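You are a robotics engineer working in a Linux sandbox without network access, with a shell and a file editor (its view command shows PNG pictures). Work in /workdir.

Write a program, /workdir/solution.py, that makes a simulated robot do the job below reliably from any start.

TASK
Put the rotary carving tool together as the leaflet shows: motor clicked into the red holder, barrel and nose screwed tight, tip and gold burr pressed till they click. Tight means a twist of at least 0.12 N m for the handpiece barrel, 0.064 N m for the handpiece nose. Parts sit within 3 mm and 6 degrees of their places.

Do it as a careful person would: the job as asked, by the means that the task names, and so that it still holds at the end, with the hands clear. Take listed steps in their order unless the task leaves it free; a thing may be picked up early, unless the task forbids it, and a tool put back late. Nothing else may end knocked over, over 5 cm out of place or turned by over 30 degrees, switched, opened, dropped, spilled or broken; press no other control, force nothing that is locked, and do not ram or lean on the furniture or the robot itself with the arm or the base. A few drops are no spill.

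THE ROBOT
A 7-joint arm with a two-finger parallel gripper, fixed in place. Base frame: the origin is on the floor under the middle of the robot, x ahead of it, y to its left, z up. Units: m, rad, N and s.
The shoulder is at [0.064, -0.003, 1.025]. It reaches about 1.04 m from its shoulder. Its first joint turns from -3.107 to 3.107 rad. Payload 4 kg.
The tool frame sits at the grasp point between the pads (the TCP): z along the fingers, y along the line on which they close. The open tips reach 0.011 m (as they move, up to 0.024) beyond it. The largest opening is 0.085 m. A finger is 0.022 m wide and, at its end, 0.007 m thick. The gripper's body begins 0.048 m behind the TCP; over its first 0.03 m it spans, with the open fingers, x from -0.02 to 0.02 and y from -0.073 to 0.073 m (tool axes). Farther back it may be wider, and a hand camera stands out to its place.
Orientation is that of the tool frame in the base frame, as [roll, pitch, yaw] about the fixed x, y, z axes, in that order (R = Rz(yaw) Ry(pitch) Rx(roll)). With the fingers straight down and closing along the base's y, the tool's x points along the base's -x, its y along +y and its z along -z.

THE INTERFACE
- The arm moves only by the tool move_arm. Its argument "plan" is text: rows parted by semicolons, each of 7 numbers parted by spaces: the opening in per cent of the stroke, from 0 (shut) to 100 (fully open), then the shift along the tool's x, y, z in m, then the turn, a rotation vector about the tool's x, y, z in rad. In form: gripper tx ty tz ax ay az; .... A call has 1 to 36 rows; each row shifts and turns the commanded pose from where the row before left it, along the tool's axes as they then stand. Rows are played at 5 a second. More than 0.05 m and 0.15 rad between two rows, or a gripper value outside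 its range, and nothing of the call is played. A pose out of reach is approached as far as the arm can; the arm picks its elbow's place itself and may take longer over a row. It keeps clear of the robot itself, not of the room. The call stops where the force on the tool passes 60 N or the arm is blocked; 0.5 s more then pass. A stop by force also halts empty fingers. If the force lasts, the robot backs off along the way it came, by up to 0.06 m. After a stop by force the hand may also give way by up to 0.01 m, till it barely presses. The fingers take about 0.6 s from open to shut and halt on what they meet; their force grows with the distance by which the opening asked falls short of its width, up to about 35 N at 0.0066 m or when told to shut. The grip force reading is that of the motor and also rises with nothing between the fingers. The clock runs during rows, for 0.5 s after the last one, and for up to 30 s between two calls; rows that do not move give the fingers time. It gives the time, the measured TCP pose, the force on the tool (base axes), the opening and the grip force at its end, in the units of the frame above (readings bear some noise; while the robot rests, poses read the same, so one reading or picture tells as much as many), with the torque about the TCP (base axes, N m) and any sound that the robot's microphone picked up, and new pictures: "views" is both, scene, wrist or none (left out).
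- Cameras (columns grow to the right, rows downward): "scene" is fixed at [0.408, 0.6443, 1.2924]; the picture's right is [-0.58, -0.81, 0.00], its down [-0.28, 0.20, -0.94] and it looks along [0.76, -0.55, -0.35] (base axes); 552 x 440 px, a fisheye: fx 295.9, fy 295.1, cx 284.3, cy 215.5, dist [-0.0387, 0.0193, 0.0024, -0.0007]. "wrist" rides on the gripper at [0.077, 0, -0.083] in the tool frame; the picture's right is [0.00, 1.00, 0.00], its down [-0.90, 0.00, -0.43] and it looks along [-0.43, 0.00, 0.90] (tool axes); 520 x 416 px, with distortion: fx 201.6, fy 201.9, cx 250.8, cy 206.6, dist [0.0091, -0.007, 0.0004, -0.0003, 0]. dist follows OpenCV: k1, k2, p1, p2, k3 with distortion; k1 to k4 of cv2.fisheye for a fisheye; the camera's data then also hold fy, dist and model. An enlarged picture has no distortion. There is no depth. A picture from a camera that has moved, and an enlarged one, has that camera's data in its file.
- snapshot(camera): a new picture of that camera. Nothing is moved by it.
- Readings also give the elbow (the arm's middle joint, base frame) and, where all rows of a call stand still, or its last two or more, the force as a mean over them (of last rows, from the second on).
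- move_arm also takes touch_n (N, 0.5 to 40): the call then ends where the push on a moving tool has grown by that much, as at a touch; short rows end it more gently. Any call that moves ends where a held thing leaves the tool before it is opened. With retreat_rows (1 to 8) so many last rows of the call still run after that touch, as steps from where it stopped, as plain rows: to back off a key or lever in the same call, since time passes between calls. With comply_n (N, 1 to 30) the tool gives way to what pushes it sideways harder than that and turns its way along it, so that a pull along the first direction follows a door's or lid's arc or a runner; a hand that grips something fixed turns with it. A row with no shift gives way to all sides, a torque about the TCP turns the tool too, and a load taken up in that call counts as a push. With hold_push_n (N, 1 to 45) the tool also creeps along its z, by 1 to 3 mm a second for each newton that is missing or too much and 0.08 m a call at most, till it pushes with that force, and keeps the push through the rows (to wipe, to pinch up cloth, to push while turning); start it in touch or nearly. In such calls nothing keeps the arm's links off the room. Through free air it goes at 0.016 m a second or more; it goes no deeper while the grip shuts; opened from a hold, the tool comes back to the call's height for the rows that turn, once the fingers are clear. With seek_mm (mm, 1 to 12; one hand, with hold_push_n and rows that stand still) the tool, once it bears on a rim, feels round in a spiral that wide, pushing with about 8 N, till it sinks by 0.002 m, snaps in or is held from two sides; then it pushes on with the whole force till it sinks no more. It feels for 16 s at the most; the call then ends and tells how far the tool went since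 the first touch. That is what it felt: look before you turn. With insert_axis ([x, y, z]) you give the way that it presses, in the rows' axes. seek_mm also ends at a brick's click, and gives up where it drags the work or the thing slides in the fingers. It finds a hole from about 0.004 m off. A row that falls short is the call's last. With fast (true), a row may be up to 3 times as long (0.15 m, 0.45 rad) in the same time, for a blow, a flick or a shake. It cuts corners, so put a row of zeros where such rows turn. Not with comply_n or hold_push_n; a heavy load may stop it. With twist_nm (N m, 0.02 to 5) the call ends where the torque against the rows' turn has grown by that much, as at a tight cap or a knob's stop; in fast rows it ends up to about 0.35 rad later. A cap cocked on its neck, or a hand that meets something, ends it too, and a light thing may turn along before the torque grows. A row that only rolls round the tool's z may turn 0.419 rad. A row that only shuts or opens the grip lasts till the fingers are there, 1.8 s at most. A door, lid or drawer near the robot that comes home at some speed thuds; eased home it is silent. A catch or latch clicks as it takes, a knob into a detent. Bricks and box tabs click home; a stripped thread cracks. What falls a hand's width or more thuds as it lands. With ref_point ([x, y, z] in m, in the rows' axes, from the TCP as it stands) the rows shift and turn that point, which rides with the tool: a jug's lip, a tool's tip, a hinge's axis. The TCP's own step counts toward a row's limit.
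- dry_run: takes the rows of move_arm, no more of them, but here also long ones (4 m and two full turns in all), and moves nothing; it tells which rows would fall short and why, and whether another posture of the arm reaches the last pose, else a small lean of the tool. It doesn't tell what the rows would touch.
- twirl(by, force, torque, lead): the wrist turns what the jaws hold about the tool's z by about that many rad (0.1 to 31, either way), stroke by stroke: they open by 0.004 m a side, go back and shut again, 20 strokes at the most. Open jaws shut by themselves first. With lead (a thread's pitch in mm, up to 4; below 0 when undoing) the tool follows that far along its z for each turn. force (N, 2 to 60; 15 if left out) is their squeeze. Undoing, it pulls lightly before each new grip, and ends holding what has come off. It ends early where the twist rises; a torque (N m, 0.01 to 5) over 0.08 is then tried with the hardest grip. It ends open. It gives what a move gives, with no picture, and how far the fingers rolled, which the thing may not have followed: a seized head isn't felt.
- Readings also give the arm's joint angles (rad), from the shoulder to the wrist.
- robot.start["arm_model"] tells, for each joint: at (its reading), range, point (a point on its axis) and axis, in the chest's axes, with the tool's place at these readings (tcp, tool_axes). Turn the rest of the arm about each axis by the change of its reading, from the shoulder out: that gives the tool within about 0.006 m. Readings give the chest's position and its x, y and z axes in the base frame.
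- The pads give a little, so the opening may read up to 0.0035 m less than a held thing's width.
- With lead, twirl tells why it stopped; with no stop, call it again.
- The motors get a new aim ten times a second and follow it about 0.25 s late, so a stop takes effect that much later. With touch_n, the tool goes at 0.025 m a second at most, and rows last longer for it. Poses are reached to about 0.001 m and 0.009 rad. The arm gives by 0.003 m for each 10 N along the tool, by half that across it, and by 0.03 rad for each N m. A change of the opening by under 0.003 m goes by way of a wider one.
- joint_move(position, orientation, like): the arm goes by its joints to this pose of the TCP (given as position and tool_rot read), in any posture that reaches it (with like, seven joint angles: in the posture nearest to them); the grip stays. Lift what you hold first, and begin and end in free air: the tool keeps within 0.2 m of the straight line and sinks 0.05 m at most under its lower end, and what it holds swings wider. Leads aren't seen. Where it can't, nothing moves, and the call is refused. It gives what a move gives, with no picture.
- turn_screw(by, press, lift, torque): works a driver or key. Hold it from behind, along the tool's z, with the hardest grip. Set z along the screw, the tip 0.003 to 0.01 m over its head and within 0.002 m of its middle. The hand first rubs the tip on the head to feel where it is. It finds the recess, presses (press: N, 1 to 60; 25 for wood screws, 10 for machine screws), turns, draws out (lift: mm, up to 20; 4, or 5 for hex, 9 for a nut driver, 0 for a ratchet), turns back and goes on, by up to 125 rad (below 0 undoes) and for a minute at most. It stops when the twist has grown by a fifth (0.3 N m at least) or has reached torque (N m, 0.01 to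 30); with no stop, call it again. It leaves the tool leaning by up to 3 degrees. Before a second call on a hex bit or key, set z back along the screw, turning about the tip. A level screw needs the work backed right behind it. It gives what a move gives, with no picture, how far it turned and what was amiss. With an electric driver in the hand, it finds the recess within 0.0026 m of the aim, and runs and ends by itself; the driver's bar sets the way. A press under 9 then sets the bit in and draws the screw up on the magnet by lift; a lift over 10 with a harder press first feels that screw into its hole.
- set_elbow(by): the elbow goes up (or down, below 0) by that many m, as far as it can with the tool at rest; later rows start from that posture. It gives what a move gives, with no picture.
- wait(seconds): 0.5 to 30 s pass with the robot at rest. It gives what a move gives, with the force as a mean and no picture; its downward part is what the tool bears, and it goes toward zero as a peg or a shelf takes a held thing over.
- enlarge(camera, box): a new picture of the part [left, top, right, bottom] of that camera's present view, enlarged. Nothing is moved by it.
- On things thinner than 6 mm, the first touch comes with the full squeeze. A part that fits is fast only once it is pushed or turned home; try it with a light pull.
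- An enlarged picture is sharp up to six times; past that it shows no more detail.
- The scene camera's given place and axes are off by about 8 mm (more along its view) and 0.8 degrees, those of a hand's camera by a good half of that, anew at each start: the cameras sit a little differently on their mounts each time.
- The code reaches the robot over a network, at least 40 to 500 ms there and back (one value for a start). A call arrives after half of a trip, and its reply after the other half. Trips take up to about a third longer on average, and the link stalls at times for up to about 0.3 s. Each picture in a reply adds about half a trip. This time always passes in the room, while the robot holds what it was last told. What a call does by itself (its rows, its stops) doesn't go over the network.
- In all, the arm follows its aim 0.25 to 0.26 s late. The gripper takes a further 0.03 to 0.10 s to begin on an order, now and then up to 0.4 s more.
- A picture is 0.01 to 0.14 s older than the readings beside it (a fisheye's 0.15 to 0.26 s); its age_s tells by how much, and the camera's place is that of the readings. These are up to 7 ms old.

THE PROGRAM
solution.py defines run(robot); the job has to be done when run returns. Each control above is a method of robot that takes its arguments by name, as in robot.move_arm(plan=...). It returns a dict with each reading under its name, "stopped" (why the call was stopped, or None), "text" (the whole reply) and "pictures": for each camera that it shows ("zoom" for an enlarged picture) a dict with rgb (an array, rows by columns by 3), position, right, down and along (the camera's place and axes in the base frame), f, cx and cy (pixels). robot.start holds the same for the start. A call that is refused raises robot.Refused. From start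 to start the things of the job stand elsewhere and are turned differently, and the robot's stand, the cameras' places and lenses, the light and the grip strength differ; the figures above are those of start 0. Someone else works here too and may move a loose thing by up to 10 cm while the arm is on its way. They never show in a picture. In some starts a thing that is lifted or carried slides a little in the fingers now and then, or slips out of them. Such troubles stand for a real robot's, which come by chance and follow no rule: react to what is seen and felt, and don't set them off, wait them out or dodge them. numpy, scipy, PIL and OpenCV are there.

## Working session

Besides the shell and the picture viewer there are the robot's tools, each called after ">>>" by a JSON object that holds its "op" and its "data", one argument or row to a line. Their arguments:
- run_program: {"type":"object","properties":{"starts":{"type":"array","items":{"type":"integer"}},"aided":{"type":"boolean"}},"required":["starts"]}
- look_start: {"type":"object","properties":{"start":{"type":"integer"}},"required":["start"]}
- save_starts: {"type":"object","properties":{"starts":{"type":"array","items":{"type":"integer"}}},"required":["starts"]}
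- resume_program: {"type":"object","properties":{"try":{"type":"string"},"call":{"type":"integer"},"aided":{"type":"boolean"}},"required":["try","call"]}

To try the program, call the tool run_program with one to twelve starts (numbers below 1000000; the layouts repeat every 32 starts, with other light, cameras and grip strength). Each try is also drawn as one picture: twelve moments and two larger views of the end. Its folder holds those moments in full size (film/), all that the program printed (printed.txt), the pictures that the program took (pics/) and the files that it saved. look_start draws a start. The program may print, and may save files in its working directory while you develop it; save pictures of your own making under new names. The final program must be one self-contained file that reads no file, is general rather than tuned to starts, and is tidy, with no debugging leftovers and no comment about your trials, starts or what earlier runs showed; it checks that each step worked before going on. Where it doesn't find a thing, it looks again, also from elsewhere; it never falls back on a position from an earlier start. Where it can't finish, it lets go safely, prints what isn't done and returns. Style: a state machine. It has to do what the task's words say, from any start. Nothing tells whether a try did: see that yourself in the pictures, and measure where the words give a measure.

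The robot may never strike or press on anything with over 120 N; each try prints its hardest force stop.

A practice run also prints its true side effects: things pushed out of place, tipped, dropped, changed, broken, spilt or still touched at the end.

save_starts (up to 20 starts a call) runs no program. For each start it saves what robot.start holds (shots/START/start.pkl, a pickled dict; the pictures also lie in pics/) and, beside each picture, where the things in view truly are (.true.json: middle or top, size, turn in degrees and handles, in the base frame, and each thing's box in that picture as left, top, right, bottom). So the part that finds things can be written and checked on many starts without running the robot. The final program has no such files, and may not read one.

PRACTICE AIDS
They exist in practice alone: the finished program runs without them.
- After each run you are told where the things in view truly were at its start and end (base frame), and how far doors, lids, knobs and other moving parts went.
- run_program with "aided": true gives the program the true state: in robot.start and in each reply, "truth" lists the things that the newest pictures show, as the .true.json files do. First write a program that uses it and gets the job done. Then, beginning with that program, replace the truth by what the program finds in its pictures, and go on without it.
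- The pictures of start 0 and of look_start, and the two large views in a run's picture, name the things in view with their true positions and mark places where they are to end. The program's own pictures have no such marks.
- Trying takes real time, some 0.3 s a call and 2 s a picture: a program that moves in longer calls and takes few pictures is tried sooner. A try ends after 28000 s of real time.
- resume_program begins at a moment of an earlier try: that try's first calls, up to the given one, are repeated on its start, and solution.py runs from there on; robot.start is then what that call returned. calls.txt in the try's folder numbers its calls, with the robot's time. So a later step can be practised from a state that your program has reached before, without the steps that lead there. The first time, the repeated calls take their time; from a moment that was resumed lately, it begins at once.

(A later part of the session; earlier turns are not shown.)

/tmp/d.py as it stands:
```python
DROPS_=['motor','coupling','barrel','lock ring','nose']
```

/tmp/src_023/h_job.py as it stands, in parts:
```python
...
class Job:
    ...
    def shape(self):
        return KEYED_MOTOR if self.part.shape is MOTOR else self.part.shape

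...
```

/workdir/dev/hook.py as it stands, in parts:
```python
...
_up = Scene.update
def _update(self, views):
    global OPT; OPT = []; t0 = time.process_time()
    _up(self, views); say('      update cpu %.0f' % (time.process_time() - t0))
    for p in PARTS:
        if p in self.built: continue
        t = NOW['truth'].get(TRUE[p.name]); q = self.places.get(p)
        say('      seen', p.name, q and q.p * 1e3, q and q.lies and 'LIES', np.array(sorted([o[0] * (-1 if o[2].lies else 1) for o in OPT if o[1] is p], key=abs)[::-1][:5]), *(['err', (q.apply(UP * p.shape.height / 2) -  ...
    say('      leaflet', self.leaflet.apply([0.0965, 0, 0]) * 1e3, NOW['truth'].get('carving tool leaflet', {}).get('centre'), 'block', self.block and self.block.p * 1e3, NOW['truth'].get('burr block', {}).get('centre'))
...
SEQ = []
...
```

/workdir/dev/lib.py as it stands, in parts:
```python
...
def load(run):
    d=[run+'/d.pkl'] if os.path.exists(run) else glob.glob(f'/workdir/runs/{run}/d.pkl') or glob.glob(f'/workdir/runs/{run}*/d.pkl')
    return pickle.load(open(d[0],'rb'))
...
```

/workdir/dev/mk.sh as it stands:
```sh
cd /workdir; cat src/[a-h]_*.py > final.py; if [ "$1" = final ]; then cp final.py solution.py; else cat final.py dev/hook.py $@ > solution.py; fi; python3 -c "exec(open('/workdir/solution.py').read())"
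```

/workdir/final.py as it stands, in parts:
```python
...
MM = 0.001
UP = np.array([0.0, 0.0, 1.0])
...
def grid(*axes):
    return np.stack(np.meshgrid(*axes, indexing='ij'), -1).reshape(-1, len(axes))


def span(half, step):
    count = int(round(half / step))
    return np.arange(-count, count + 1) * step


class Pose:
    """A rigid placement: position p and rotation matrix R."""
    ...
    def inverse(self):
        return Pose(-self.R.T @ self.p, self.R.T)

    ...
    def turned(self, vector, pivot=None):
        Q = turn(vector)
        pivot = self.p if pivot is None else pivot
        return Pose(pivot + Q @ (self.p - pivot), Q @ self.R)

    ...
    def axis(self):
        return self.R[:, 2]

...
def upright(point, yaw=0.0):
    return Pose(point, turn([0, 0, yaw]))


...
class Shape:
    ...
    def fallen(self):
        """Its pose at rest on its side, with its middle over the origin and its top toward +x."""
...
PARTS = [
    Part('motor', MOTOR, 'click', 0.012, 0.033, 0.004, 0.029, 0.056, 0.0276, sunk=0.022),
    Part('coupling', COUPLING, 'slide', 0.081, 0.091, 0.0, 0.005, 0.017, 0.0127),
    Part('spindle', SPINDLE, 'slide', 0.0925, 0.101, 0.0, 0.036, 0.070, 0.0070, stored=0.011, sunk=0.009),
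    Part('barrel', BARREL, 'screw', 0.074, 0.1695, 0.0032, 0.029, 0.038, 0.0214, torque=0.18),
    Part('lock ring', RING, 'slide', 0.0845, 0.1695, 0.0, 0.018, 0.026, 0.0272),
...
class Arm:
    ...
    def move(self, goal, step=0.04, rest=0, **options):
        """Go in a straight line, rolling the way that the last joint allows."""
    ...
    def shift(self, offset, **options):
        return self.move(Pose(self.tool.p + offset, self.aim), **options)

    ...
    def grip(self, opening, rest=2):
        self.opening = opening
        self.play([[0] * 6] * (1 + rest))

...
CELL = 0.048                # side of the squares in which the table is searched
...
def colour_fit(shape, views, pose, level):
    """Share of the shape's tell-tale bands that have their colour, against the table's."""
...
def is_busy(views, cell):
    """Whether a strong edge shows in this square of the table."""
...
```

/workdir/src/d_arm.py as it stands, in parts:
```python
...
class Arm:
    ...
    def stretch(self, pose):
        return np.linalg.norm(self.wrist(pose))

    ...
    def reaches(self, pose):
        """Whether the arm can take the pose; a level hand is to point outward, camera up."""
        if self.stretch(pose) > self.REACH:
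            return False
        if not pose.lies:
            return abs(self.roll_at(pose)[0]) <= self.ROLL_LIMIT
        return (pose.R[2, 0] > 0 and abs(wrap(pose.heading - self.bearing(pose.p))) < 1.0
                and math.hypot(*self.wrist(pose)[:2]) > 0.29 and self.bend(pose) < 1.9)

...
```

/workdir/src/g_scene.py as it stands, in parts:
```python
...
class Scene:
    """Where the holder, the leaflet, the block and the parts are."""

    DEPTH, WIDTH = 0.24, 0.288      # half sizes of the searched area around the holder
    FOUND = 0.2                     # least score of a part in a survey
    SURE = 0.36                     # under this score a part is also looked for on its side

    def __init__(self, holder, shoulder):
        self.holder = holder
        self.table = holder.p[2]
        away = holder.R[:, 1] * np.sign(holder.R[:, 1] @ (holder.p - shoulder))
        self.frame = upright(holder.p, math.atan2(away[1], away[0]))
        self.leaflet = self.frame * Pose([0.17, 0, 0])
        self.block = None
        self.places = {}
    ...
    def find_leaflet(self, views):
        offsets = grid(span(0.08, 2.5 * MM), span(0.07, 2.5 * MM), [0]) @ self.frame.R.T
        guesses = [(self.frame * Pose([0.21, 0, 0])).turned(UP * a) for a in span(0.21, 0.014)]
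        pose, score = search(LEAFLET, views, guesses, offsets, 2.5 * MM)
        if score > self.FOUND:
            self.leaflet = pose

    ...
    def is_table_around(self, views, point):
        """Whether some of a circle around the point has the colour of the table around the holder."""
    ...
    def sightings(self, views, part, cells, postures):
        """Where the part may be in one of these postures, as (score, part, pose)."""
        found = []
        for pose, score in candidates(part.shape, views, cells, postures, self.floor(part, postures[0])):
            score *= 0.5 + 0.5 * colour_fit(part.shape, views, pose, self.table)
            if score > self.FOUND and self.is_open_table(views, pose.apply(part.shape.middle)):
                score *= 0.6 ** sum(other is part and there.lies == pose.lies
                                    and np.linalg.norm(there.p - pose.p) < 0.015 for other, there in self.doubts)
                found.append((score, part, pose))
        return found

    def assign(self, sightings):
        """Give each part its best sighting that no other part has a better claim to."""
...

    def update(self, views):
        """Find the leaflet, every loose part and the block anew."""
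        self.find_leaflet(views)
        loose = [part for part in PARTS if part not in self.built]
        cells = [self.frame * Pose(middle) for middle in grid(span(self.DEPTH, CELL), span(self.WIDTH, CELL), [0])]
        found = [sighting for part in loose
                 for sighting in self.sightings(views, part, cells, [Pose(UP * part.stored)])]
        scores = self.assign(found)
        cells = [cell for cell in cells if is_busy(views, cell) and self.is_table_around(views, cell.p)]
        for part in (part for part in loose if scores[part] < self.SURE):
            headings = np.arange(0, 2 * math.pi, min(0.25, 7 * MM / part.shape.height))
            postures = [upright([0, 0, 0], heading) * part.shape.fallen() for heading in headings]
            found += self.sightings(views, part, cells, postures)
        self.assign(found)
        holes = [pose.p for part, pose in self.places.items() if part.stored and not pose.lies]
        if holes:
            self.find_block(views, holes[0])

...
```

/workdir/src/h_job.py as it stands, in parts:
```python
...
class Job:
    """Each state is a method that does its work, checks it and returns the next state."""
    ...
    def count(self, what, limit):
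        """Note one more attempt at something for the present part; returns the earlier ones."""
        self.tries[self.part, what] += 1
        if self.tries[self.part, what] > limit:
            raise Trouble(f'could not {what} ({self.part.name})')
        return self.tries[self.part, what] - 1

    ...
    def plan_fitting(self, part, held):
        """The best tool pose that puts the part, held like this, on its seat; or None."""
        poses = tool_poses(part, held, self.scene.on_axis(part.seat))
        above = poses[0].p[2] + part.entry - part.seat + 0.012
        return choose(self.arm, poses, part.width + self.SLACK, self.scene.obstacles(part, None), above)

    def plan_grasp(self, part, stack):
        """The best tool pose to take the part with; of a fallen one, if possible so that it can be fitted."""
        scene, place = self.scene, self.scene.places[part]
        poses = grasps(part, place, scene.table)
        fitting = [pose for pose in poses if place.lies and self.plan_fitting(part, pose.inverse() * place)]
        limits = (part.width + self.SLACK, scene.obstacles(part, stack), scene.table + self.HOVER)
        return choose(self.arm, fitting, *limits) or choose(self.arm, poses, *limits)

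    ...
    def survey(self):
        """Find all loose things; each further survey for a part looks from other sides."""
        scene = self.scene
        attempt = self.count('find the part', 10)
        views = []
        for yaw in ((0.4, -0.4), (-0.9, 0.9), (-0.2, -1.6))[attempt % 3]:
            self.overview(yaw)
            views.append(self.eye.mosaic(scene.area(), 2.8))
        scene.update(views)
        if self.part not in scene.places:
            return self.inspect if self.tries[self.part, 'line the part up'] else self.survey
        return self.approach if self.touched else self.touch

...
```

```bash
cd /workdir && cat dev/hook.py dev/drop.py dev/lib.py dev/show.py dev/stat.py dev/t17.py; ls runs | tail -20; df -h /workdir | tail -1
```

```text
# ---- development hooks
import pickle, time, traceback, zlib
np.set_printoptions(suppress=True, linewidth=200, precision=2)
LOG = []; NOW = {'job': None, 'state': '', 'truth': {}}
TRUE = dict(zip([p.name for p in PARTS], ['handpiece motor', 'drive coupling', 'collet spindle', 'handpiece barrel', 'ribbed lock ring', 'handpiece nose', 'nose tip', 'gold ball burr']))
def say(*a):
    with open('log.txt', 'a') as f: print(*a, file=f)
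_vi = View.__init__
def _view(self, picture, tool, width, mount, subject):
    _vi(self, picture, tool, width, mount, subject); j = NOW['job']; self.id = len(LOG)
    pic = {k: picture[k] for k in ('f', 'cx', 'cy')}; pic['png'] = cv2.imencode('.png', picture['rgb'])[1]
    LOG.append(dict(subject=subject, pic=pic, tool=(tool.p, tool.R), width=width, mount=(mount.p, mount.R), state=NOW['state'], part=j.part.name,
                    held=j.held and (j.held.p, j.held.R), truth=dict(NOW['truth']), fits=[]))
View.__init__ = _view
def _truth(reply):
    for t in reply.get('truth') or []: NOW['truth'][t['name']] = t
_en = Eye.enlarge
def _enlarge(self, middle, zoom):
    size = np.round(self.size / zoom); corner = np.round(np.clip(middle - size / 2, 0, self.size - size))
    r = self.robot.enlarge(camera='wrist', box=[int(v) for v in (*corner, *(corner + size))]); _truth(r); return r['pictures']['zoom']
Eye.enlarge = _enlarge
SH = {id(v): k for k, v in list(globals().items()) if isinstance(v, (Shape, Panel))}
_rf = refine
def refine(shape, views, pose, *a, **k):
    out = _rf(shape, views, pose, *a, **k)
    if NOW['state'] not in ('survey', 'calibrate', 'find_holder'):
        j = NOW['job']; t = NOW['truth'].get(TRUE[j.part.name]); v = views[-1]; fl = k.get('floor', -math.inf)
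        LOG[v.id]['fits'].append((SH.get(id(shape)), out.p, out.R, fl))
        say('      fit', v.id, SH.get(id(shape)), 'moved(tool)', (out.p - pose.p) @ v.tool.R * 1e3, 'tilt', out.axis[:2] * 57.3, 'rel holder', (out.p - j.scene.holder.p) * 1e3, 'score %.2f' % agreement(shape, [v], out, fl),
            *(['| true err', (out.apply(UP * shape.height / 2) - t['centre']) * 1e3, 'tilt', t['tilt'], 'dyaw %.1f' % wrap(math.degrees(out.yaw) - t['yaw'], 60)] if t else []))
    return out
_fh = fit_held
def fit_held(shape, views, expected):
    pose, score = _fh(shape, views, expected); view = views[-1]; j = NOW['job']; t = NOW['truth'].get(TRUE[j.part.name])
    LOG[view.id]['fits'].append((SH.get(id(shape)), pose.p, pose.R, -math.inf))
    d = (pose.p - expected.p) @ view.tool.R * 1e3; r = turn_vector(pose.R @ expected.R.T) @ view.tool.R * 57.3
    say('      HELD', view.id, j.part.name, 'moved', d, 'turned', r, 'score %.2f' % score, *(['true slide', (t['centre'] - expected.apply(UP * shape.height / 2)) @ view.tool.R * 1e3, 'tilt', t['tilt']] if t else []))
    if np.linalg.norm(d) > 1.5: SEQ.append('SLID%.1f' % np.linalg.norm(d))
    return pose, score
_fs = fit_on_stack
def fit_on_stack(part, view, seat):
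    pose, score = _fs(part, view, seat)
    say('      STACK', part.name, (pose.p - seat.p) * 1e3, 'score %.2f' % score, 'fast', NOW['job'].fast)
    return pose, score
_pl = Arm.play
def _play(self, steps, **o):
    p0 = self.tool.p; self.heard, h = '', self.heard
    ok = _pl(self, steps, **o); j = NOW['job']
    if 'seek_mm' in o: SEQ.append('SEEK')
    if o or self.stopped or self.heard or (j.held and NOW['state'] == 'carry' and abs(self.width - j.part.width) > .002):
        say('      play', len(steps), {k: v for k, v in o.items() if k != 'insert_axis'}, 'went', (self.tool.p - p0) * 1e3, 'F', self.force, 'w %.4f' % self.width,
            *(['foot', (self.tool.apply(j.held.p) - j.scene.on_axis(j.part.seat).p) * 1e3] if j.held else []), self.stopped or '', self.heard)
    self.heard = h + self.heard
    return ok
Arm.play = _play
_tw = Arm.twirl
def _twirl(self, **o):
    p0 = self.tool.p; _tw(self, **o)
    say('      twirl', o, 'went', (self.tool.p - p0) * 1e3, [l for l in self.reply['text'].split('\n') if l.split(':')[0] not in ('position', 'tool_rot', 'grasp_force', 'joint angles', 'elbow', 'chest position', 'chest axes', 'pictures')])
Arm.twirl = _twirl
_up = Scene.update
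def _update(self, views):
    global OPT; OPT = []; t0 = time.process_time()
    _up(self, views); say('      update cpu %.0f' % (time.process_time() - t0))
    for p in PARTS:
        if p in self.built: continue
        t = NOW['truth'].get(TRUE[p.name]); q = self.places.get(p)
        say('      seen', p.name, q and q.p * 1e3, q and q.lies and 'LIES', np.array(sorted([o[0] * (-1 if o[2].lies else 1) for o in OPT if o[1] is p], key=abs)[::-1][:5]), *(['err', (q.apply(UP * p.shape.height / 2) - t['centre']) * 1e3, 'tilt', t['tilt']] if t and q else [t and (t['centre'], t['tilt'])]))
    say('      leaflet', self.leaflet.apply([0.0965, 0, 0]) * 1e3, NOW['truth'].get('carving tool leaflet', {}).get('centre'), 'block', self.block and self.block.p * 1e3, NOW['truth'].get('burr block', {}).get('centre'))
Scene.update = _update
_as = Scene.assign
def _assign(self, found):
    OPT[:] = found; return _as(self, found)
Scene.assign = _assign
_fo = Arm.fold
def _fold(self, goal):
    ok = _fo(self, goal); say('      fold', ok, goal.p * 1e3, 'axis', goal.axis, 'j', np.array(self.reply['joint angles']), self.stopped or ''); return ok
Arm.fold = _fold
def _state(name):
    f = getattr(Job, name)
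    def g(self):
        NOW['state'] = name; a = self.arm
        say('%s %s t=%.0f' % (name.upper(), self.part.name, a.reply['t']), 'tool', a.tool.p * 1e3, 'j', np.array(a.reply['joint angles']), 'elb %.2f' % a.reply['elbow'][2], 'w %.4f' % a.width, 'table %.4f' % (self.scene.table if self.scene else 0), *(['stance', self.stance.p * 1e3, 'lean %.2f' % (math.pi - self.stance.tilt)] if name == 'grasp' else []))
        SEQ.append({'approach': '|' + self.part.name + ('~' if self.scene and self.part in self.scene.places and self.scene.places[self.part].lies else ''), 'inspect': 'INSP', 'recover': 'LOST', 'make_room': ''}.get(name, name[:3]))
        return f(self)
    setattr(Job, name, g)
SEQ = []
for _n in STATES_ if 'STATES_' in globals() else 'find_holder calibrate touch put_back survey approach grasp carry align insert press screw release verify recover finish set_down make_room draw_out inspect'.split():
    if hasattr(Job, _n): _state(_n)
def run(robot):
    job = NOW['job'] = Job(robot); t0 = time.process_time()
    try: job.run()
    except Exception: say(traceback.format_exc()); print(traceback.format_exc()[-600:])
    print(' '.join(SEQ[4:]).replace('gra car ali ins', '*').replace(' rel ver', '.'), 'cpu %.0f' % (time.process_time() - t0))
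    s = job.scene
    pickle.dump(dict(log=LOG, mount=(job.eye.mount.p, job.eye.mount.R), holder=s and (s.holder.p, s.holder.R)), open('d.pkl', 'wb'))
# forced drops
DROPS = DROPS_; DONE = set()
_ca = Job.carry
def _carry(self):
    if self.part.name in DROPS and self.part not in DONE:
        DONE.add(self.part); arm = self.arm
        rng = np.random.default_rng(int(abs(self.eye.mount.p[1]) * 1e9) % 100000 + len(DONE))
        arm.shift(UP * rng.uniform(0.03, 0.07), step=0.008)
        a = rng.uniform(0, 6.28)
        if self.part.shape.height > 0.025: g = Pose(arm.tool.p, arm.aim).turned(rng.uniform(0.1, 0.25) * np.array([math.cos(a), math.sin(a), 0]))
        else: g = Pose(arm.tool.p, arm.aim).turned(rng.uniform(0.4, 0.55) * np.array([math.cos(a), math.sin(a), 0]))
        arm.move(g, rest=2); arm.grip(self.part.width + 0.012); SEQ.append('DROP')
        arm.shift(UP * 0.03)
        return self.recover
    return _ca(self)
Job.carry = _carry
import sys,pickle,time,glob,os
ROOT='/workdir/'
for f in sorted(glob.glob(ROOT+'src/[a-h]_*.py')): exec(compile(open(f).read(),f,'exec'))
np.set_printoptions(suppress=True,linewidth=200,precision=3)
NAMES={'handpiece motor':MOTOR,'drive coupling':COUPLING,'collet spindle':SPINDLE,'handpiece barrel':BARREL,'ribbed lock ring':RING,'handpiece nose':NOSE,'nose tip':TIP,'gold ball burr':BURR}
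def draw(v,Ps,im=None,col=(0,255,0),sc=1):
    im=cv2.resize(v.rgb,None,fx=sc,fy=sc,interpolation=cv2.INTER_CUBIC) if im is None else im
    for p in (v.project(Ps)+.5)*sc-.5:
        if np.all(np.abs(p)<1e4): cv2.circle(im,(int(p[0]*16),int(p[1]*16)),10,col,-1,cv2.LINE_AA,4)
    return im
def tile(ims,cols,out='/tmp/v.png',sc=1,rot=True):
    h=max(i.shape[0] for i in ims); w=max(i.shape[1] for i in ims)
    o=np.zeros((h*((len(ims)+cols-1)//cols),w*cols,3),np.uint8)
    for k,i in enumerate(ims): o[k//cols*h:k//cols*h+i.shape[0],k%cols*w:k%cols*w+i.shape[1]]=i[::-1,::-1] if rot else i
    cv2.imwrite(out,cv2.resize(o,None,fx=sc,fy=sc,interpolation=cv2.INTER_AREA)[...,::-1])
def load(run):
    d=[run+'/d.pkl'] if os.path.exists(run) else glob.glob(f'/workdir/runs/{run}/d.pkl') or glob.glob(f'/workdir/runs/{run}*/d.pkl')
    return pickle.load(open(d[0],'rb'))
def mkview(D,i):
    e=D['log'][i]; p=dict(e['pic']); p['rgb']=cv2.imdecode(p['png'],1)
    return View(p,Pose(*e['tool']),e['width'],Pose(*(D['mount'] if e['state']=='calibrate' else e['mount'])),e.get('subject',D['holder'][0] if e['state']=='survey' else e['tool'][0]))
def bright(im,g=0.7): return np.clip(255*(im/255.)**g,0,255).astype(np.uint8)
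exec(open('/workdir/dev/lib.py').read())
D=load(sys.argv[1]); cols=int(sys.argv[2]); sc=float(sys.argv[3]); ims=[]
for a in sys.argv[4:]:
    i=int(a.rstrip('r')); v=mkview(D,i); k=max(1,sc); im=cv2.resize(bright(v.rgb),None,fx=k,fy=k,interpolation=cv2.INTER_CUBIC)
    if not a.endswith('r'):
        for n,p,R,fl in D['log'][i]['fits'][-1:]: draw(v,visible_edges(globals()[n],Pose(p,R),v,fl)[0],im,sc=k)
    ims.append(im)
tile(ims,cols,sc=min(sc,1))
import sys,re,numpy as np
for r in sys.argv[1:]:
    txt=open(r+'/log.txt').read(); out=[]
    for l in txt.split('\n'):
        v=[np.array(x.split(),float) for x in re.findall(r'\[([-\d. e]*)\]',l)] if 'HELD' in l or 'STACK' in l else None
        if 'HELD' in l and (np.linalg.norm(v[0])>1.2 or (len(v)>2 and np.linalg.norm(v[2])>1.5) or float(re.search(r'score (\S+)',l).group(1))<.42): out.append(l.strip())
        if 'STACK' in l and (abs(v[0][2])>1.3 or 'False' in l or float(re.search(r'score (\S+)',l).group(1))<.35): out.append(l.strip())
        if re.search('left the tool|crack|thud|Traceback|Error|blocked|seek_mm',l): out.append(l.strip()[:210])
    for l in out: print(r.split('_')[-1],re.sub(' +',' ',l))
exec(open('/workdir/dev/lib.py').read())
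import cProfile,pstats
D=load('023_start26'); V=[mkview(D,i) for i in (35,36)]; s=Scene(Pose(*D['holder']),np.array([0.064,0,1.025])); s.built=PARTS[:3]
cells=[s.frame*Pose(m) for m in grid(span(s.DEPTH,CELL),span(s.WIDTH,CELL),[0])]
print(len(cells),sum(is_busy(V,c) for c in cells),sum(is_busy(V,c) and s.is_table_around(V,c.p) for c in cells),[v.grain for v in V])
cProfile.run('s.update(V)','/tmp/p'); pstats.Stats('/tmp/p').sort_stats('cumtime').print_stats(14)
022_start9
023_start11
023_start19
023_start20
023_start21
023_start22
023_start23
023_start24
023_start25
023_start26
023_start27
023_start28
023_start29
024_start19
025_start19
026_start19
027_start11
027_start19
027_start22
028_start11
/dev/vda        252G  3.1G   79G   4% /
```

View /workdir/start0/pics/000_scene.png

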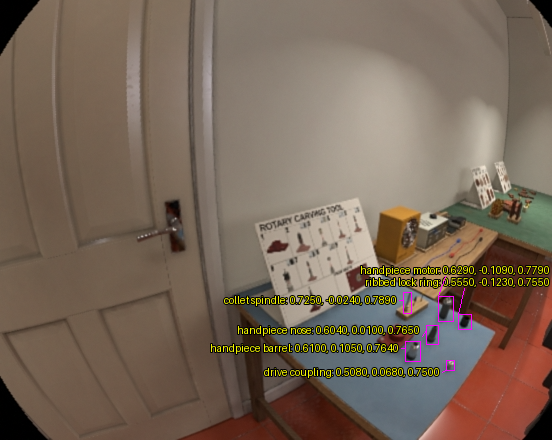

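```bash
cd /workdir && python3 - <<'E'
import re
def sub(f,a,b):
    s=open(f).read(); assert s.count(a)==1,(f,a,s.count(a)); open(f,'w').write(s.replace(a,b))
sub('src/d_arm.py','''        """Whether the arm can take the pose; a level hand is to point outward, camera up."""
        if self.stretch(pose) > self.REACH:
            return False''','''        """Whether the arm can take the pose; a level hand is to point outward, camera up."""
        if self.stretch(pose) > self.REACH or pose.axis[2] > 0.01:
            return False''')
sub('src/g_scene.py','''    FOUND = 0.2                     # least score of a part in a survey
    SURE = 0.36                     # under this score a part is also looked for on its side
''','''    FOUND = 0.2                     # least score of a standing thing in a survey
    SURE = 0.36                     # under this score the wanted part is also looked for on its side
    FALLEN = 0.08                   # a part on its side has to score this much more
''')
sub('src/g_scene.py','''            score *= 0.5 + 0.5 * colour_fit(part.shape, views, pose, self.table)
''','''            score *= 0.5 + 0.5 * colour_fit(part.shape, views, pose, self.table)
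            score -= self.FALLEN * pose.lies
''')
sub('src/g_scene.py','''    def update(self, views):
        """Find the leaflet, every loose part and the block anew."""
        self.find_leaflet(views)
        loose = [part for part in PARTS if part not in self.built]
        cells = [self.frame * Pose(middle) for middle in grid(span(self.DEPTH, CELL), span(self.WIDTH, CELL), [0])]
        found = [sighting for part in loose
                 for sighting in self.sightings(views, part, cells, [Pose(UP * part.stored)])]
        scores = self.assign(found)
        cells = [cell for cell in cells if is_busy(views, cell) and self.is_table_around(views, cell.p)]
        for part in (part for part in loose if scores[part] < self.SURE):
            headings = np.arange(0, 2 * math.pi, min(0.25, 7 * MM / part.shape.height))
            postures = [upright([0, 0, 0], heading) * part.shape.fallen() for heading in headings]
            found += self.sightings(views, part, cells, postures)
        self.assign(found)
''','''    def update(self, views, wanted):
        """Find the leaflet, every loose part and the block anew; the wanted part may have fallen."""
        self.find_leaflet(views)
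        cells = [self.frame * Pose(middle) for middle in grid(span(self.DEPTH, CELL), span(self.WIDTH, CELL), [0])]
        found = [(0.0, part, pose) for part, pose in self.places.items() if part is not wanted]
        for part in PARTS[len(self.built):]:
            found += self.sightings(views, part, cells, [Pose(UP * part.stored)])
        if self.assign(found)[wanted] < self.SURE:
            cells = [cell for cell in cells if is_busy(views, cell) and self.is_table_around(views, cell.p)]
            headings = np.arange(0, 2 * math.pi, min(0.25, 7 * MM / wanted.shape.height))
            postures = [upright([0, 0, 0], heading) * wanted.shape.fallen() for heading in headings]
            self.assign(found + self.sightings(views, wanted, cells, postures))
''')
sub('src/h_job.py','scene.update(views)','scene.update(views, self.part)')
sub('dev/hook.py','def _update(self, views):','def _update(self, views, wanted):')
sub('dev/hook.py','_up(self, views);','_up(self, views, wanted);')
E
cat > dev/t18.py <<'E'
exec(open('/workdir/dev/lib.py').read())
import collections
class R: pass
D=load('023_start26'); H=Pose(*D['holder'])
st=pickle.load(open(glob.glob('/workdir/shots/*/start.pkl')[0],'rb'))
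r=R(); r.start=st
job=Job(r); arm=job.arm
print(arm.shoulder)
for hx,hy in ((.55,0),(.62,.1),(.68,-.1),(.72,0),(.66,.2)):
  s=job.scene=Scene(upright([hx,hy,.74],math.pi/2),arm.shoulder)
  out=[]
  for part in PARTS:
    s.built=PARTS[:PARTS.index(part)]
    n=0;m=0
    for h in np.arange(0,6.28,.52):
        place=upright([hx-.11,hy+.08,.74],h)*part.shape.fallen(); s.places={part:place}
        g=job.plan_grasp(part,s.built)
        if g:
            m+=1
            if job.plan_fitting(part,g.inverse()*place): n+=1
    out.append('%s %d/%d'%(part.name,n,m))
  print(hx,hy,out)
E
time python3 dev/t18.py
```

```text
[0.06  0.    1.025]
0.55 0 ['motor 0/13', 'coupling 11/13', 'spindle 11/13', 'barrel 11/13', 'lock ring 12/13', 'nose 11/13', 'tip 11/13', 'gold burr 11/13']
0.62 0.1 ['motor 12/13', 'coupling 12/13', 'spindle 12/13', 'barrel 11/13', 'lock ring 12/13', 'nose 12/13', 'tip 12/13', 'gold burr 11/13']
0.68 -0.1 ['motor 12/13', 'coupling 12/13', 'spindle 12/13', 'barrel 11/13', 'lock ring 12/13', 'nose 12/13', 'tip 12/13', 'gold burr 11/13']
0.72 0 ['motor 12/13', 'coupling 12/13', 'spindle 12/13', 'barrel 11/13', 'lock ring 12/13', 'nose 12/13', 'tip 12/13', 'gold burr 11/13']
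0.66 0.2 ['motor 12/13', 'coupling 12/13', 'spindle 12/13', 'barrel 11/13', 'lock ring 12/13', 'nose 12/13', 'tip 12/13', 'gold burr 11/13']
real	1m30.507s
user	1m25.232s
sys	0m5.232s
```

```bash
cd /workdir && sh dev/mk.sh
```

```text
(no output)
```

>>> {"op": "run_program", "data": {
  "starts": [19,22,28,26,11,24],
  "aided": true
}}

```text
start 19: the program ran to its end; ended at 733 s after 316 calls; force stops 0; side effects: none; picture: runs/029_start19/film.png
truly, at the start (base frame, m): drive coupling middle [0.56, 0.167, 0.75], turned 32.0 degrees; collet spindle middle [0.855, -0.009, 0.789], turned -91.0 degrees; ribbed lock ring middle [0.547, 0.082, 0.755], turned 151.0 degrees; handpiece motor middle [0.597, -0.073, 0.779], turned -145.0 degrees; handpiece barrel middle [0.773, -0.027, 0.764], turned 28.0 degrees; handpiece nose middle [0.57, -0.13, 0.765], turned 69.0 degrees; nose tip middle [0.521, 0.139, 0.745], turned -33.0 degrees
truly, at the end (base frame, m): collet spindle middle [0.68, -0.02, 0.871], turned -93.0 degrees; ribbed lock ring middle [0.68, -0.02, 0.839], turned 153.0 degrees; handpiece motor middle [0.68, -0.02, 0.792], turned -152.0 degrees; handpiece barrel middle [0.68, -0.02, 0.838], turned 28.0 degrees; handpiece nose middle [0.68, -0.02, 0.879], turned 72.0 degrees; nose tip middle [0.68, -0.02, 0.905], turned -31.0 degrees; gold ball burr middle [0.68, -0.02, 0.915], turned -91.0 degrees; blue taper burr middle [0.854, -0.049, 0.771], turned -91.0 degrees; burr block middle [0.854, -0.049, 0.75], turned -91.0 degrees; carving tool leaflet middle [1.011, -0.013, 0.873], turned -87.0 degrees
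The carving tool is put together.
 |motor * pre. |coupling *. |spindle *. |barrel * scr. |lock ring *. |nose * scr. |tip sur |tip * pre. |gold burr * pre. fin cpu 86

start 22: the program ran to its end; ended at 747 s after 301 calls; force stops 0; side effects: none; picture: runs/029_start22/film.png
truly, at the start (base frame, m): drive coupling middle [0.623, 0.038, 0.75], turned 106.0 degrees; collet spindle middle [0.809, -0.029, 0.789], turned -106.0 degrees; ribbed lock ring middle [0.622, -0.192, 0.755], turned 124.0 degrees; handpiece motor middle [0.769, 0.05, 0.779], turned 7.0 degrees; handpiece barrel middle [0.498, -0.085, 0.764], turned -97.0 degrees; handpiece nose middle [0.628, -0.122, 0.765], turned 59.0 degrees; nose tip middle [0.554, 0.174, 0.745], turned 89.0 degrees
truly, at the end (base frame, m): collet spindle middle [0.68, -0.02, 0.871], turned -108.0 degrees; ribbed lock ring middle [0.68, -0.02, 0.839], turned 119.0 degrees; handpiece motor middle [0.68, -0.02, 0.792], turned 28.0 degrees; handpiece barrel middle [0.68, -0.02, 0.838], turned -94.0 degrees; handpiece nose middle [0.68, -0.02, 0.879], turned 61.0 degrees; nose tip middle [0.68, -0.02, 0.905], turned 51.0 degrees; gold ball burr middle [0.68, -0.02, 0.915], turned -105.0 degrees; blue taper burr middle [0.798, -0.068, 0.771], turned -106.0 degrees; burr block middle [0.798, -0.068, 0.75], turned -106.0 degrees; carving tool leaflet middle [0.987, -0.021, 0.873], turned -92.0 degrees
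The carving tool is put together.
 |motor * pre. |coupling *. |spindle *. |barrel * scr. |lock ring *. |nose * scr. |tip gra car LOST sur |tip * pre. |gold burr * pre. fin cpu 89

start 28: the program ran to its end; ended at 1316 s after 476 calls; force stops 0; side effects: hp tip on the floor; picture: runs/029_start28/film.png
truly, at the start (base frame, m): drive coupling middle [0.771, -0.021, 0.75], turned 138.0 degrees; ribbed lock ring middle [0.711, 0.044, 0.755], turned 160.0 degrees; handpiece motor middle [0.578, -0.065, 0.779], turned -43.0 degrees; handpiece barrel middle [0.569, -0.128, 0.764], turned -107.0 degrees; handpiece nose middle [0.787, -0.069, 0.765], turned -118.0 degrees; nose tip middle [0.609, 0.174, 0.745], turned -177.0 degrees; burr block middle [0.71, -0.086, 0.75], turned -97.0 degrees
truly, at the end (base frame, m): collet spindle middle [0.63, -0.02, 0.871], turned -98.0 degrees; ribbed lock ring middle [0.63, -0.02, 0.839], turned 160.0 degrees; handpiece motor middle [0.63, -0.02, 0.792], turned -32.0 degrees; handpiece barrel middle [0.63, -0.02, 0.838], turned -100.0 degrees; handpiece nose middle [0.63, -0.02, 0.879], turned -114.0 degrees; gold ball burr middle [0.704, -0.126, 0.77], turned -97.0 degrees; blue taper burr middle [0.71, -0.086, 0.771], turned -97.0 degrees; burr block middle [0.71, -0.086, 0.75], turned -97.0 degrees; carving tool leaflet middle [0.924, -0.016, 0.873], turned -89.0 degrees
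Stopped: could not find the part (tip). Not done: tip, gold burr
 |motor * pre. |coupling *. |spindle *. |barrel gra car LOST sur |barrel * scr. |lock ring *. |nose * scr. |tip gra car LOST sur |tip~ sur |tip~ sur |tip~ sur |tip~ sur |tip~ sur |tip~ sur |tip~ sur |tip~ sur |tip~ sur |tip~ sur cpu 542

start 26: the program ran to its end; ended at 648 s after 287 calls; force stops 0; side effects: none; picture: runs/029_start26/film.png
truly, at the start (base frame, m): drive coupling middle [0.559, 0.092, 0.75], turned 48.0 degrees; collet spindle middle [0.718, -0.141, 0.789], turned -75.0 degrees; ribbed lock ring middle [0.584, -0.188, 0.755], turned -164.0 degrees; handpiece motor middle [0.836, 0.058, 0.779], turned -14.0 degrees; handpiece barrel middle [0.711, 0.172, 0.764], turned -153.0 degrees; handpiece nose middle [0.538, -0.127, 0.765], turned 138.0 degrees; nose tip middle [0.658, -0.116, 0.745], turned 146.0 degrees; burr block middle [0.728, -0.18, 0.75], turned -75.0 degrees
truly, at the end (base frame, m): collet spindle middle [0.68, -0.02, 0.871], turned -77.0 degrees; ribbed lock ring middle [0.68, -0.02, 0.839], turned -164.0 degrees; handpiece motor middle [0.68, -0.02, 0.792], turned -32.0 degrees; handpiece barrel middle [0.68, -0.02, 0.838], turned -146.0 degrees; handpiece nose middle [0.68, -0.02, 0.879], turned 146.0 degrees; nose tip middle [0.68, -0.02, 0.905], turned 158.0 degrees; gold ball burr middle [0.68, -0.02, 0.915], turned -64.0 degrees; blue taper burr middle [0.728, -0.18, 0.771], turned -75.0 degrees; burr block middle [0.728, -0.18, 0.75], turned -75.0 degrees; carving tool leaflet middle [0.986, -0.018, 0.873], turned -96.0 degrees
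The carving tool is put together.
 |motor * pre. |coupling *. |spindle *. |barrel * scr. |lock ring *. |nose * scr. |tip * pre. |gold burr * pre. fin cpu 71

start 11: the program ran to its end; ended at 748 s after 315 calls; force stops 0; side effects: none; picture: runs/029_start11/film.png
truly, at the start (base frame, m): drive coupling middle [0.587, 0.039, 0.75], turned -41.0 degrees; collet spindle middle [0.762, 0.043, 0.789], turned -86.0 degrees; ribbed lock ring middle [0.53, -0.061, 0.755], turned -63.0 degrees; handpiece motor middle [0.61, 0.101, 0.779], turned 53.0 degrees; handpiece barrel middle [0.517, 0.194, 0.764], turned 172.0 degrees; handpiece nose middle [0.581, 0.193, 0.765], turned -69.0 degrees; nose tip middle [0.636, 0.019, 0.745], turned 111.0 degrees; black plug middle [0.75, -0.44, 0.747], turned -90.0 degrees; burr block middle [0.764, 0.003, 0.75], turned -86.0 degrees; blue plug middle [0.836, -0.31, 0.747], turned -90.0 degrees
truly, at the end (base frame, m): collet spindle middle [0.68, 0.03, 0.871], turned -86.0 degrees; ribbed lock ring middle [0.68, 0.03, 0.839], turned -62.0 degrees; handpiece motor middle [0.68, 0.03, 0.792], turned 28.0 degrees; handpiece barrel middle [0.68, 0.03, 0.838], turned 179.0 degrees; handpiece nose middle [0.68, 0.03, 0.879], turned -65.0 degrees; nose tip middle [0.68, 0.03, 0.905], turned 77.0 degrees; gold ball burr middle [0.68, 0.03, 0.915], turned -86.0 degrees; burr block middle [0.765, 0.003, 0.75], turned -86.0 degrees; carving tool leaflet middle [0.93, 0.023, 0.873], turned -92.0 degrees
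The carving tool is put together.
 |tip sur |tip gra car set  |motor * pre. |coupling *. |spindle *. |barrel * scr. |lock ring *. |nose * scr. |tip * pre. |gold burr * pre. fin cpu 126

start 24: the program ran to its end; ended at 674 s after 271 calls; force stops 0; side effects: none; picture: runs/029_start24/film.png
truly, at the start (base frame, m): drive coupling middle [0.556, -0.279, 0.75], turned -136.0 degrees; collet spindle middle [0.66, -0.161, 0.789], turned -103.0 degrees; ribbed lock ring middle [0.754, -0.053, 0.755], turned 158.0 degrees; handpiece motor middle [0.531, -0.062, 0.779], turned -37.0 degrees; handpiece barrel middle [0.647, 0.084, 0.764], turned -36.0 degrees; handpiece nose middle [0.607, 0.009, 0.765], turned 127.0 degrees; nose tip middle [0.543, 0.02, 0.745], turned 77.0 degrees; gold ball burr middle [0.642, -0.239, 0.77], turned -103.0 degrees
truly, at the end (base frame, m): collet spindle middle [0.63, -0.07, 0.871], turned -104.0 degrees; ribbed lock ring middle [0.63, -0.07, 0.839], turned 154.0 degrees; handpiece motor middle [0.63, -0.07, 0.792], turned -32.0 degrees; handpiece barrel middle [0.63, -0.07, 0.838], turned -32.0 degrees; handpiece nose middle [0.63, -0.07, 0.879], turned 126.0 degrees; nose tip middle [0.63, -0.07, 0.905], turned 66.0 degrees; gold ball burr middle [0.63, -0.07, 0.915], turned -105.0 degrees; blue taper burr middle [0.651, -0.199, 0.771], turned -103.0 degrees; burr block middle [0.651, -0.199, 0.75], turned -103.0 degrees; carving tool leaflet middle [0.938, -0.069, 0.873], turned -86.0 degrees
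The carving tool is put together.
 |motor * pre. |coupling *. |spindle *. |barrel gra car ali SLID3.3 ins scr. |lock ring *. |nose * scr. |tip * SEEK pre. |gold burr * pre. fin cpu 79
```

```bash
cd /workdir && for r in 029_start22 029_start28; do echo == $r; grep -n -B6 -A14 '^RECOVER' runs/$r/log.txt | cut -c1-260; done
```

```text
== 029_start22
140-GRASP tip t=588 tool [556.1 173.  867.4] j [ 0.42  0.68  0.14  1.49 -0.1   0.99 -1.05] elb 1.35 w 0.0312 table 0.7401 stance [ 0.    0.   19.24] lean 0.00
141-      play 24 {'touch_n': 4} went [ -0.5   0.3 -98.1] F [ 0.   -0.16 -0.17] w 0.0312  
142-      fit 46 TIP moved(tool) [-0.02  0.38  0.  ] tilt [-0.  0.] rel holder [-126.19  193.84   -0.  ] score 0.63 | true err [-0.44 -0.04  0.06] tilt 0 dyaw -29.1
143-      fit 47 TIP moved(tool) [-0.24  0.04 -0.  ] tilt [0.07 0.06] rel holder [-126.22  193.54   -0.  ] score 0.60 | true err [-0.47 -0.33  0.06] tilt 0 dyaw -29.0
144-CARRY tip t=599 tool [553.8 174.1 766.7] j [ 0.41  0.83  0.12  1.57 -0.13  0.75 -1.03] elb 1.31 w 0.0152 table 0.7401
145-      play 7 {} went [ 114.3 -175.3   -0.1] F [-0.7 -2.  -0.8] w 0.0000 foot [-12.64  18.18  23.3 ] stopped in row 7: the held thing left the tool; the commanded pose is now the measured one heard: thud
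146:RECOVER tip t=607 tool [667.4  -1.2 950. ] j [ 0.07  0.79  0.18  0.98 -0.12  1.38 -0.73] elb 1.32 w 0.0000 table 0.7401
147-SURVEY tip t=608 tool [666.9   0.6 950.5] j [ 0.07  0.79  0.17  0.98 -0.13  1.38 -0.72] elb 1.32 w 0.0310 table 0.7401
148-      update cpu 12
149-      seen tip [583.52 127.37 740.06] False [0.37] err [-0.48 -0.63  0.06] tilt 0
150-      seen gold burr [ 786.61 -107.35  744.06] False [0.54 0.  ] err [-0.39 -1.35  0.06] tilt 0
151-      leaflet [988.66 -26.72 740.06] [0.987, -0.021, 0.873] block [797.69 -68.92 740.06] [0.798, -0.068, 0.75]
152-APPROACH tip t=630 tool [ 672.   -21.3 1049.4] j [-0.19  0.71 -0.47  0.89  0.41  1.49  2.36] elb 1.35 w 0.0853 table 0.7401
153-      fit 50 TIP moved(tool) [ 0.08 -0.23  0.  ] tilt [ 0. -0.] rel holder [-95.81 148.29  -0.  ] score 0.56 | true err [-0.06  0.42  0.06] tilt 0 dyaw -16.1
154-GRASP tip t=649 tool [583.  127.5 867.8] j [-0.04  0.77 -0.49  1.41  0.39  1.06  2.05] elb 1.33 w 0.0314 table 0.7401 stance [ 0.    0.   19.24] lean 0.00
155-      play 24 {'touch_n': 4} went [ -0.3  -1.3 -96.4] F [-0.03 -0.13 -0.1 ] w 0.0314  
156-      fit 51 TIP moved(tool) [-0.31  0.02 -0.  ] tilt [0. 0.] rel holder [-95.54 148.14   0.  ] score 0.63 | true err [0.21 0.27 0.06] tilt 0 dyaw -16.1
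157-      fit 52 TIP moved(tool) [ 0.21 -0.29  0.  ] tilt [0.11 0.17] rel holder [-95.26 148.62  -0.  ] score 0.60 | true err [ 0.49 -0.25  0.06] tilt 1 dyaw -16.2
158-CARRY tip t=662 tool [585.  127.9 766.7] j [-0.01  0.92 -0.43  1.48  0.46  0.85  2.  ] elb 1.28 w 0.0150 table 0.7401
159-ALIGN tip t=671 tool [680.1 -20.6 948. ] j [-0.22  0.89 -0.51  0.88  0.39  1.46  2.42] elb 1.29 w 0.0150 table 0.7401
160-      fit 53 TIP moved(tool) [-0.42 -0.14  0.09] tilt [-3.59  2.88] rel holder [  0.12  -0.23 181.2 ] score 0.41 | true err [0.55 0.14 1.25] tilt 3 dyaw 8.8
== 029_start28
76-GRASP barrel t=251 tool [ 568.7 -128.2  866.6] j [ 0.12  0.74  0.64  1.5  -0.48  1.06 -1.33] elb 1.33 w 0.0380 table 0.7401 stance [ 0.  0. 19.] lean 0.00
77-      play 19 {'touch_n': 4} went [  1.2   0.2 -70.9] F [0.06 0.27 0.13] w 0.0380  
78-      fit 30 BARREL moved(tool) [ 0.28 -0.17 -0.  ] tilt [-0.  0.] rel holder [ -60.69 -107.34    0.  ] score 0.51 | true err [0.08 0.58 0.1 ] tilt 0 dyaw -14.4
79-      fit 31 BARREL moved(tool) [ 0.39 -0.1  -0.  ] tilt [ 0.19 -0.08] rel holder [ -60.94 -107.05    0.  ] score 0.48 | true err [-0.09  0.83  0.1 ] tilt 0 dyaw -15.1
80-CARRY barrel t=265 tool [ 568.9 -127.8  792.5] j [ 0.09  0.85  0.58  1.56 -0.56  0.9  -1.28] elb 1.30 w 0.0210 table 0.7401
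81-      play 6 {} went [ 0.9  0.5 25.6] F [0.6 0.5 0. ] w 0.0000 foot [ -59.94 -106.59  -48.4 ]  
82:RECOVER barrel t=268 tool [ 569.8 -127.3  818.1] j [ 0.1   0.81  0.6   1.54 -0.53  0.96 -1.3 ] elb 1.31 w 0.0000 table 0.7401
83-SURVEY barrel t=270 tool [ 569.8 -127.3  818. ] j [ 0.1   0.81  0.6   1.54 -0.53  0.96 -1.3 ] elb 1.31 w 0.0382 table 0.7401
84-      update cpu 17
85-      seen barrel [ 570.56 -129.46  740.1 ] False [0.44] err [ 0.56 -0.46  0.1 ] tilt 0
86-      seen lock ring [711.31  43.17 740.1 ] False [0.63 0.21 0.  ] err [ 0.31 -0.83 -0.4 ] tilt 0
87-      seen nose [786.02 -69.19 740.1 ] False [0.55 0.23 0.  ] err [-0.98 -0.19  0.1 ] tilt 0
88-      seen tip [608.28 173.55 740.1 ] False [0.47 0.46 0.  ] err [-0.72 -0.45  0.1 ] tilt 0
89-      seen gold burr [ 704.41 -126.39  744.1 ] False [0.63 0.63 0.  ] err [ 0.41 -0.39  0.1 ] tilt 0
90-      leaflet [928.76 -21.32 740.1 ] [0.924, -0.016, 0.873] block [709.63 -86.74 740.1 ] [0.71, -0.086, 0.75]
91-APPROACH barrel t=286 tool [ 626.9  -23.9 1048.9] j [ 0.47  0.65  1.01  1.19 -0.59  1.44 -2.8 ] elb 1.35 w 0.0851 table 0.7401
92-      fit 34 BARREL moved(tool) [ 0.06  0.03 -0.  ] tilt [0. 0.] rel holder [ -59.27 -108.75   -0.  ] score 0.50 | true err [0.5  0.17 0.1 ] tilt 0 dyaw -19.0
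93-GRASP barrel t=310 tool [ 571.3 -126.9  869.5] j [ 0.24  0.81  0.88  1.5  -0.66  1.15 -2.42] elb 1.31 w 0.0375 table 0.7401 stance [ 0.  0. 19.] lean 0.00
94-      play 19 {'touch_n': 4} went [ -0.8  -1.2 -75.7] F [-0.19  0.03  0.03] w 0.0375  
95-      fit 35 BARREL moved(tool) [ 0.46  0.06 -0.  ] tilt [0. 0.] rel holder [ -59.12 -108.67    0.  ] score 0.50 | true err [0.64 0.25 0.1 ] tilt 0 dyaw -21.4
96-      fit 36 BARREL moved(tool) [ 0.42  0.13 -0.  ] tilt [-0.01 -0.21] rel holder [ -58.94 -108.48    0.  ] score 0.45 | true err [0.83 0.35 0.1 ] tilt 0 dyaw -21.1
--
159-      play 24 {'touch_n': 4} went [ -2.7   0.7 -97.6] F [-0.29  0.06  0.12] w 0.0311  
160-      fit 52 TIP moved(tool) [ 0.06 -0.08  0.  ] tilt [0. 0.] rel holder [-21.22 194.95   0.  ] score 0.62 | true err [-0.46  0.87  0.1 ] tilt 0 dyaw -6.0
161-      fit 53 TIP moved(tool) [ 0.11 -0.38  0.  ] tilt [-0.19  0.08] rel holder [-21.6  194.74  -0.  ] score 0.58 | true err [0.15 0.67 0.1 ] tilt 0 dyaw 1.8
162-CARRY tip t=682 tool [608.6 175.5 767.6] j [ 0.52  0.94  0.4   1.36 -0.41  0.92 -1.99] elb 1.27 w 0.0144 table 0.7401
163-      play 3 {} went [ 0.5  0.  77.3] F [ 0.3  0.8 -1. ] w 0.0001 foot [-20.71 194.82 -58.6 ]  
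164-      play 4 {} went [ 0.1 -0.2 -0.9] F [-0.3  0.8  1.4] w 0.0001 foot [-20.66 194.64 -59.5 ] stopped in row 1: the held thing left the tool; the commanded pose is now the measured one heard: thud, thud
165:RECOVER tip t=688 tool [609.6 175.4 868.1] j [ 0.54  0.81  0.45  1.28 -0.35  1.13 -2.03] elb 1.31 w 0.0001 table 0.7401
166-SURVEY tip t=689 tool [609.6 175.5 868.5] j [ 0.54  0.81  0.45  1.28 -0.35  1.13 -2.03] elb 1.31 w 0.0308 table 0.7401
167-      update cpu 38
168-      seen tip [547.36 230.31 747.65] LIES [-0.24] err [  -1.64 -152.71  742.65] tilt 180
169-      seen gold burr [ 704.27 -126.4   744.1 ] False [0.58 0.58 0.  ] err [ 0.27 -0.4   0.1 ] tilt 0
170-      leaflet [928.76 -21.32 740.1 ] [0.924, -0.016, 0.873] block [709.49 -86.74 740.1 ] [0.71, -0.086, 0.75]
171-APPROACH tip t=711 tool [ 624.9  -21.5 1049.6] j [-0.21  0.58 -0.43  1.11  0.35  1.4   2.25] elb 1.38 w 0.0853 table 0.7401
172-      fit 56 TIP moved(tool) [ 0.16 -0.13 -0.  ] tilt [ 56.03 -12.01] rel holder [-85.76 256.81   7.55] score 0.14 | true err [  -5.11 -147.32  742.65] tilt 180 dyaw -26.3
173-SURVEY tip t=751 tool [560.3 231.6 868.9] j [ 0.48  0.73  0.08  1.38 -0.06  1.04 -0.39] elb 1.34 w 0.0309 table 0.7401
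174-      update cpu 39
175-      seen tip [ 584.76 -271.24  747.65] LIES [-0.32] err [  25.76 -654.15  742.65] tilt 180
176-      seen gold burr [ 704.23 -126.59  744.1 ] False [0.54 0.54 0.26 0.  ] err [ 0.23 -0.59  0.1 ] tilt 0
177-      leaflet [928.76 -21.12 740.1 ] [0.924, -0.016, 0.873] block [708.45 -86.93 740.1 ] [0.71, -0.086, 0.75]
178-APPROACH tip t=775 tool [ 630.8  -25.  1049.8] j [ 0.16  0.61  0.56  1.07 -0.45  1.49 -1.9 ] elb 1.37 w 0.0853 table 0.7401
179-      fit 59 TIP moved(tool) [-0.15  0.17  0.  ] tilt [-56.51   9.49] rel holder [ -50.35 -257.28    7.55] score 0.11 | true err [  20.49 -659.54  742.65] tilt 180 dyaw -25.4
```

```bash
cd /workdir && python3 dev/stat.py runs/029_*; grep -n -A12 'INSERT tip' runs/029_start24/log.txt | cut -c1-240
```

```text
start22 play 7 {} went [ 114.3 -175.3 -0.1] F [-0.7 -2. -0.8] w 0.0000 foot [-12.64 18.18 23.3 ] stopped in row 7: the held thing left the tool; the commanded pose is now the measured one heard: thud
start22 HELD 53 tip moved [ 0.48 -0.04 1.1 ] turned [-0.28 2.73 -0.19] score 0.61 true slide [ 0.27 -0.52 1.37] tilt 3
start24 HELD 33 barrel moved [0.35 0.07 3.27] turned [-0.05 0.28 -0.03] score 0.50 true slide [-0.05 0.15 3.87] tilt 0
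start24 HELD 49 tip moved [ 0.23 -0.08 0.94] turned [-0.14 0.12 -0.04] score 0.61 true slide [ 1.35 -0.78 -0.23] tilt 1
start24 play 5 {'hold_push_n': 5, 'seek_mm': 3} went [-0.4 1.4 -4. ] F [-0.35 -0.31 4.59] w 0.0139 foot [ 0.42 1.15 -0.34] stopped in row 5: it sank and bears again, or is held from two sides; the commanded pose is 
start26 STACK gold burr [-0.18 -0.2 1.34] score 0.54 fast True
start28 play 4 {} went [ 0.1 -0.2 -0.9] F [-0.3 0.8 1.4] w 0.0001 foot [-20.66 194.64 -59.5 ] stopped in row 1: the held thing left the tool; the commanded pose is now the measured one heard: thud, thud
149:INSERT tip t=594 tool [630.  -69.9 939.2] j [ 0.08  0.72  0.4   1.19 -0.28  1.28 -1.3 ] elb 1.34 w 0.0146 table 0.7401
150-      play 9 {'hold_push_n': 6} went [ 0.6  0.  -8.2] F [-0.12  0.02  3.5 ] w 0.0146 foot [ 0.92 -0.06  3.66]  
151-      play 6 {'hold_push_n': 6} went [0.1 0.  0. ] F [0.08 0.19 6.16] w 0.0146 foot [ 1.02 -0.06  3.66]  
152-      play 5 {'hold_push_n': 5, 'seek_mm': 3} went [-0.4  1.4 -4. ] F [-0.35 -0.31  4.59] w 0.0139 foot [ 0.42  1.15 -0.34] stopped in row 5: it sank and bears again, or is held from two sides; the commanded pose is now the measured one
153-      play 5 {'hold_push_n': 6} went [ 0.1 -0.1  0. ] F [-1.82 -0.02  5.48] w 0.0139 foot [ 0.58  1.05 -0.34]  
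154-PRESS tip t=605 tool [630.4 -68.6 927. ] j [ 0.08  0.73  0.4   1.21 -0.28  1.25 -1.31] elb 1.34 w 0.0139 table 0.7401
155-RELEASE tip t=605 tool [630.4 -68.6 927. ] j [ 0.08  0.73  0.4   1.21 -0.28  1.25 -1.31] elb 1.34 w 0.0139 table 0.7401
156-      play 6 {'hold_push_n': 1} went [-0.3  0.1  0. ] F [-0.8   0.02  1.53] w 0.0139 foot [ 0.17  1.16 -0.34]  
157-VERIFY tip t=612 tool [630.8 -69.1 939.1] j [ 0.08  0.73  0.41  1.18 -0.27  1.29 -1.31] elb 1.34 w 0.0605 table 0.7401
158-      fit 50 TIP moved(tool) [-0.01 -0.04  0.16] tilt [-0.14  0.24] rel holder [  0.04   0.   161.24] score 0.67 | true err [-0.11  0.19  1.31] tilt 0 dyaw 24.0
159-      STACK tip [0.04 0.   1.24] score 0.67 fast True
160-APPROACH gold burr t=612 tool [630.8 -69.1 939.1] j [ 0.08  0.73  0.41  1.18 -0.27  1.29 -1.31] elb 1.34 w 0.0605 table 0.7401
161-      fit 51 BURR moved(tool) [-0.09  0.04 -0.  ] tilt [-0.18  0.14] rel holder [  12.38 -168.66    4.  ] score 0.42 | true err [0.15 0.57 0.07] tilt 0 dyaw -17.0
```

```bash
cd /workdir && cat > dev/drop.py <<'E'
# forced drops
DONE = set(); DROPS = []
_ca = Job.carry
def _carry(self):
    rng = np.random.default_rng(int(abs(self.eye.mount.p[1]) * 1e9) % 100000 + len(DONE))
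    if not DROPS:
        DROPS.extend(rng.choice(POOL_, min(len(POOL_), N_), replace=False))
    if self.part.name in DROPS and self.part not in DONE:
        DONE.add(self.part); arm = self.arm
        arm.shift(UP * rng.uniform(0.02, 0.05), step=0.008)
        a = rng.uniform(0, 6.28)
        if self.part.shape.height > 0.025: g = Pose(arm.tool.p, arm.aim).turned(rng.uniform(0.15, 0.3) * np.array([math.cos(a), math.sin(a), 0]))
        else: g = Pose(arm.tool.p, arm.aim).turned(rng.uniform(0.4, 0.55) * np.array([math.cos(a), math.sin(a), 0]))
        arm.move(g, rest=2); arm.grip(self.part.width + 0.012); SEQ.append('DROP')
        arm.shift(UP * 0.03)
        return self.recover
    return _ca(self)
Job.carry = _carry
E
echo "POOL_=['motor','spindle','barrel','lock ring','nose','tip','gold burr']; N_=2" > /tmp/d.py; sh dev/mk.sh /tmp/d.py dev/drop.py
```

```text
(no output)
```

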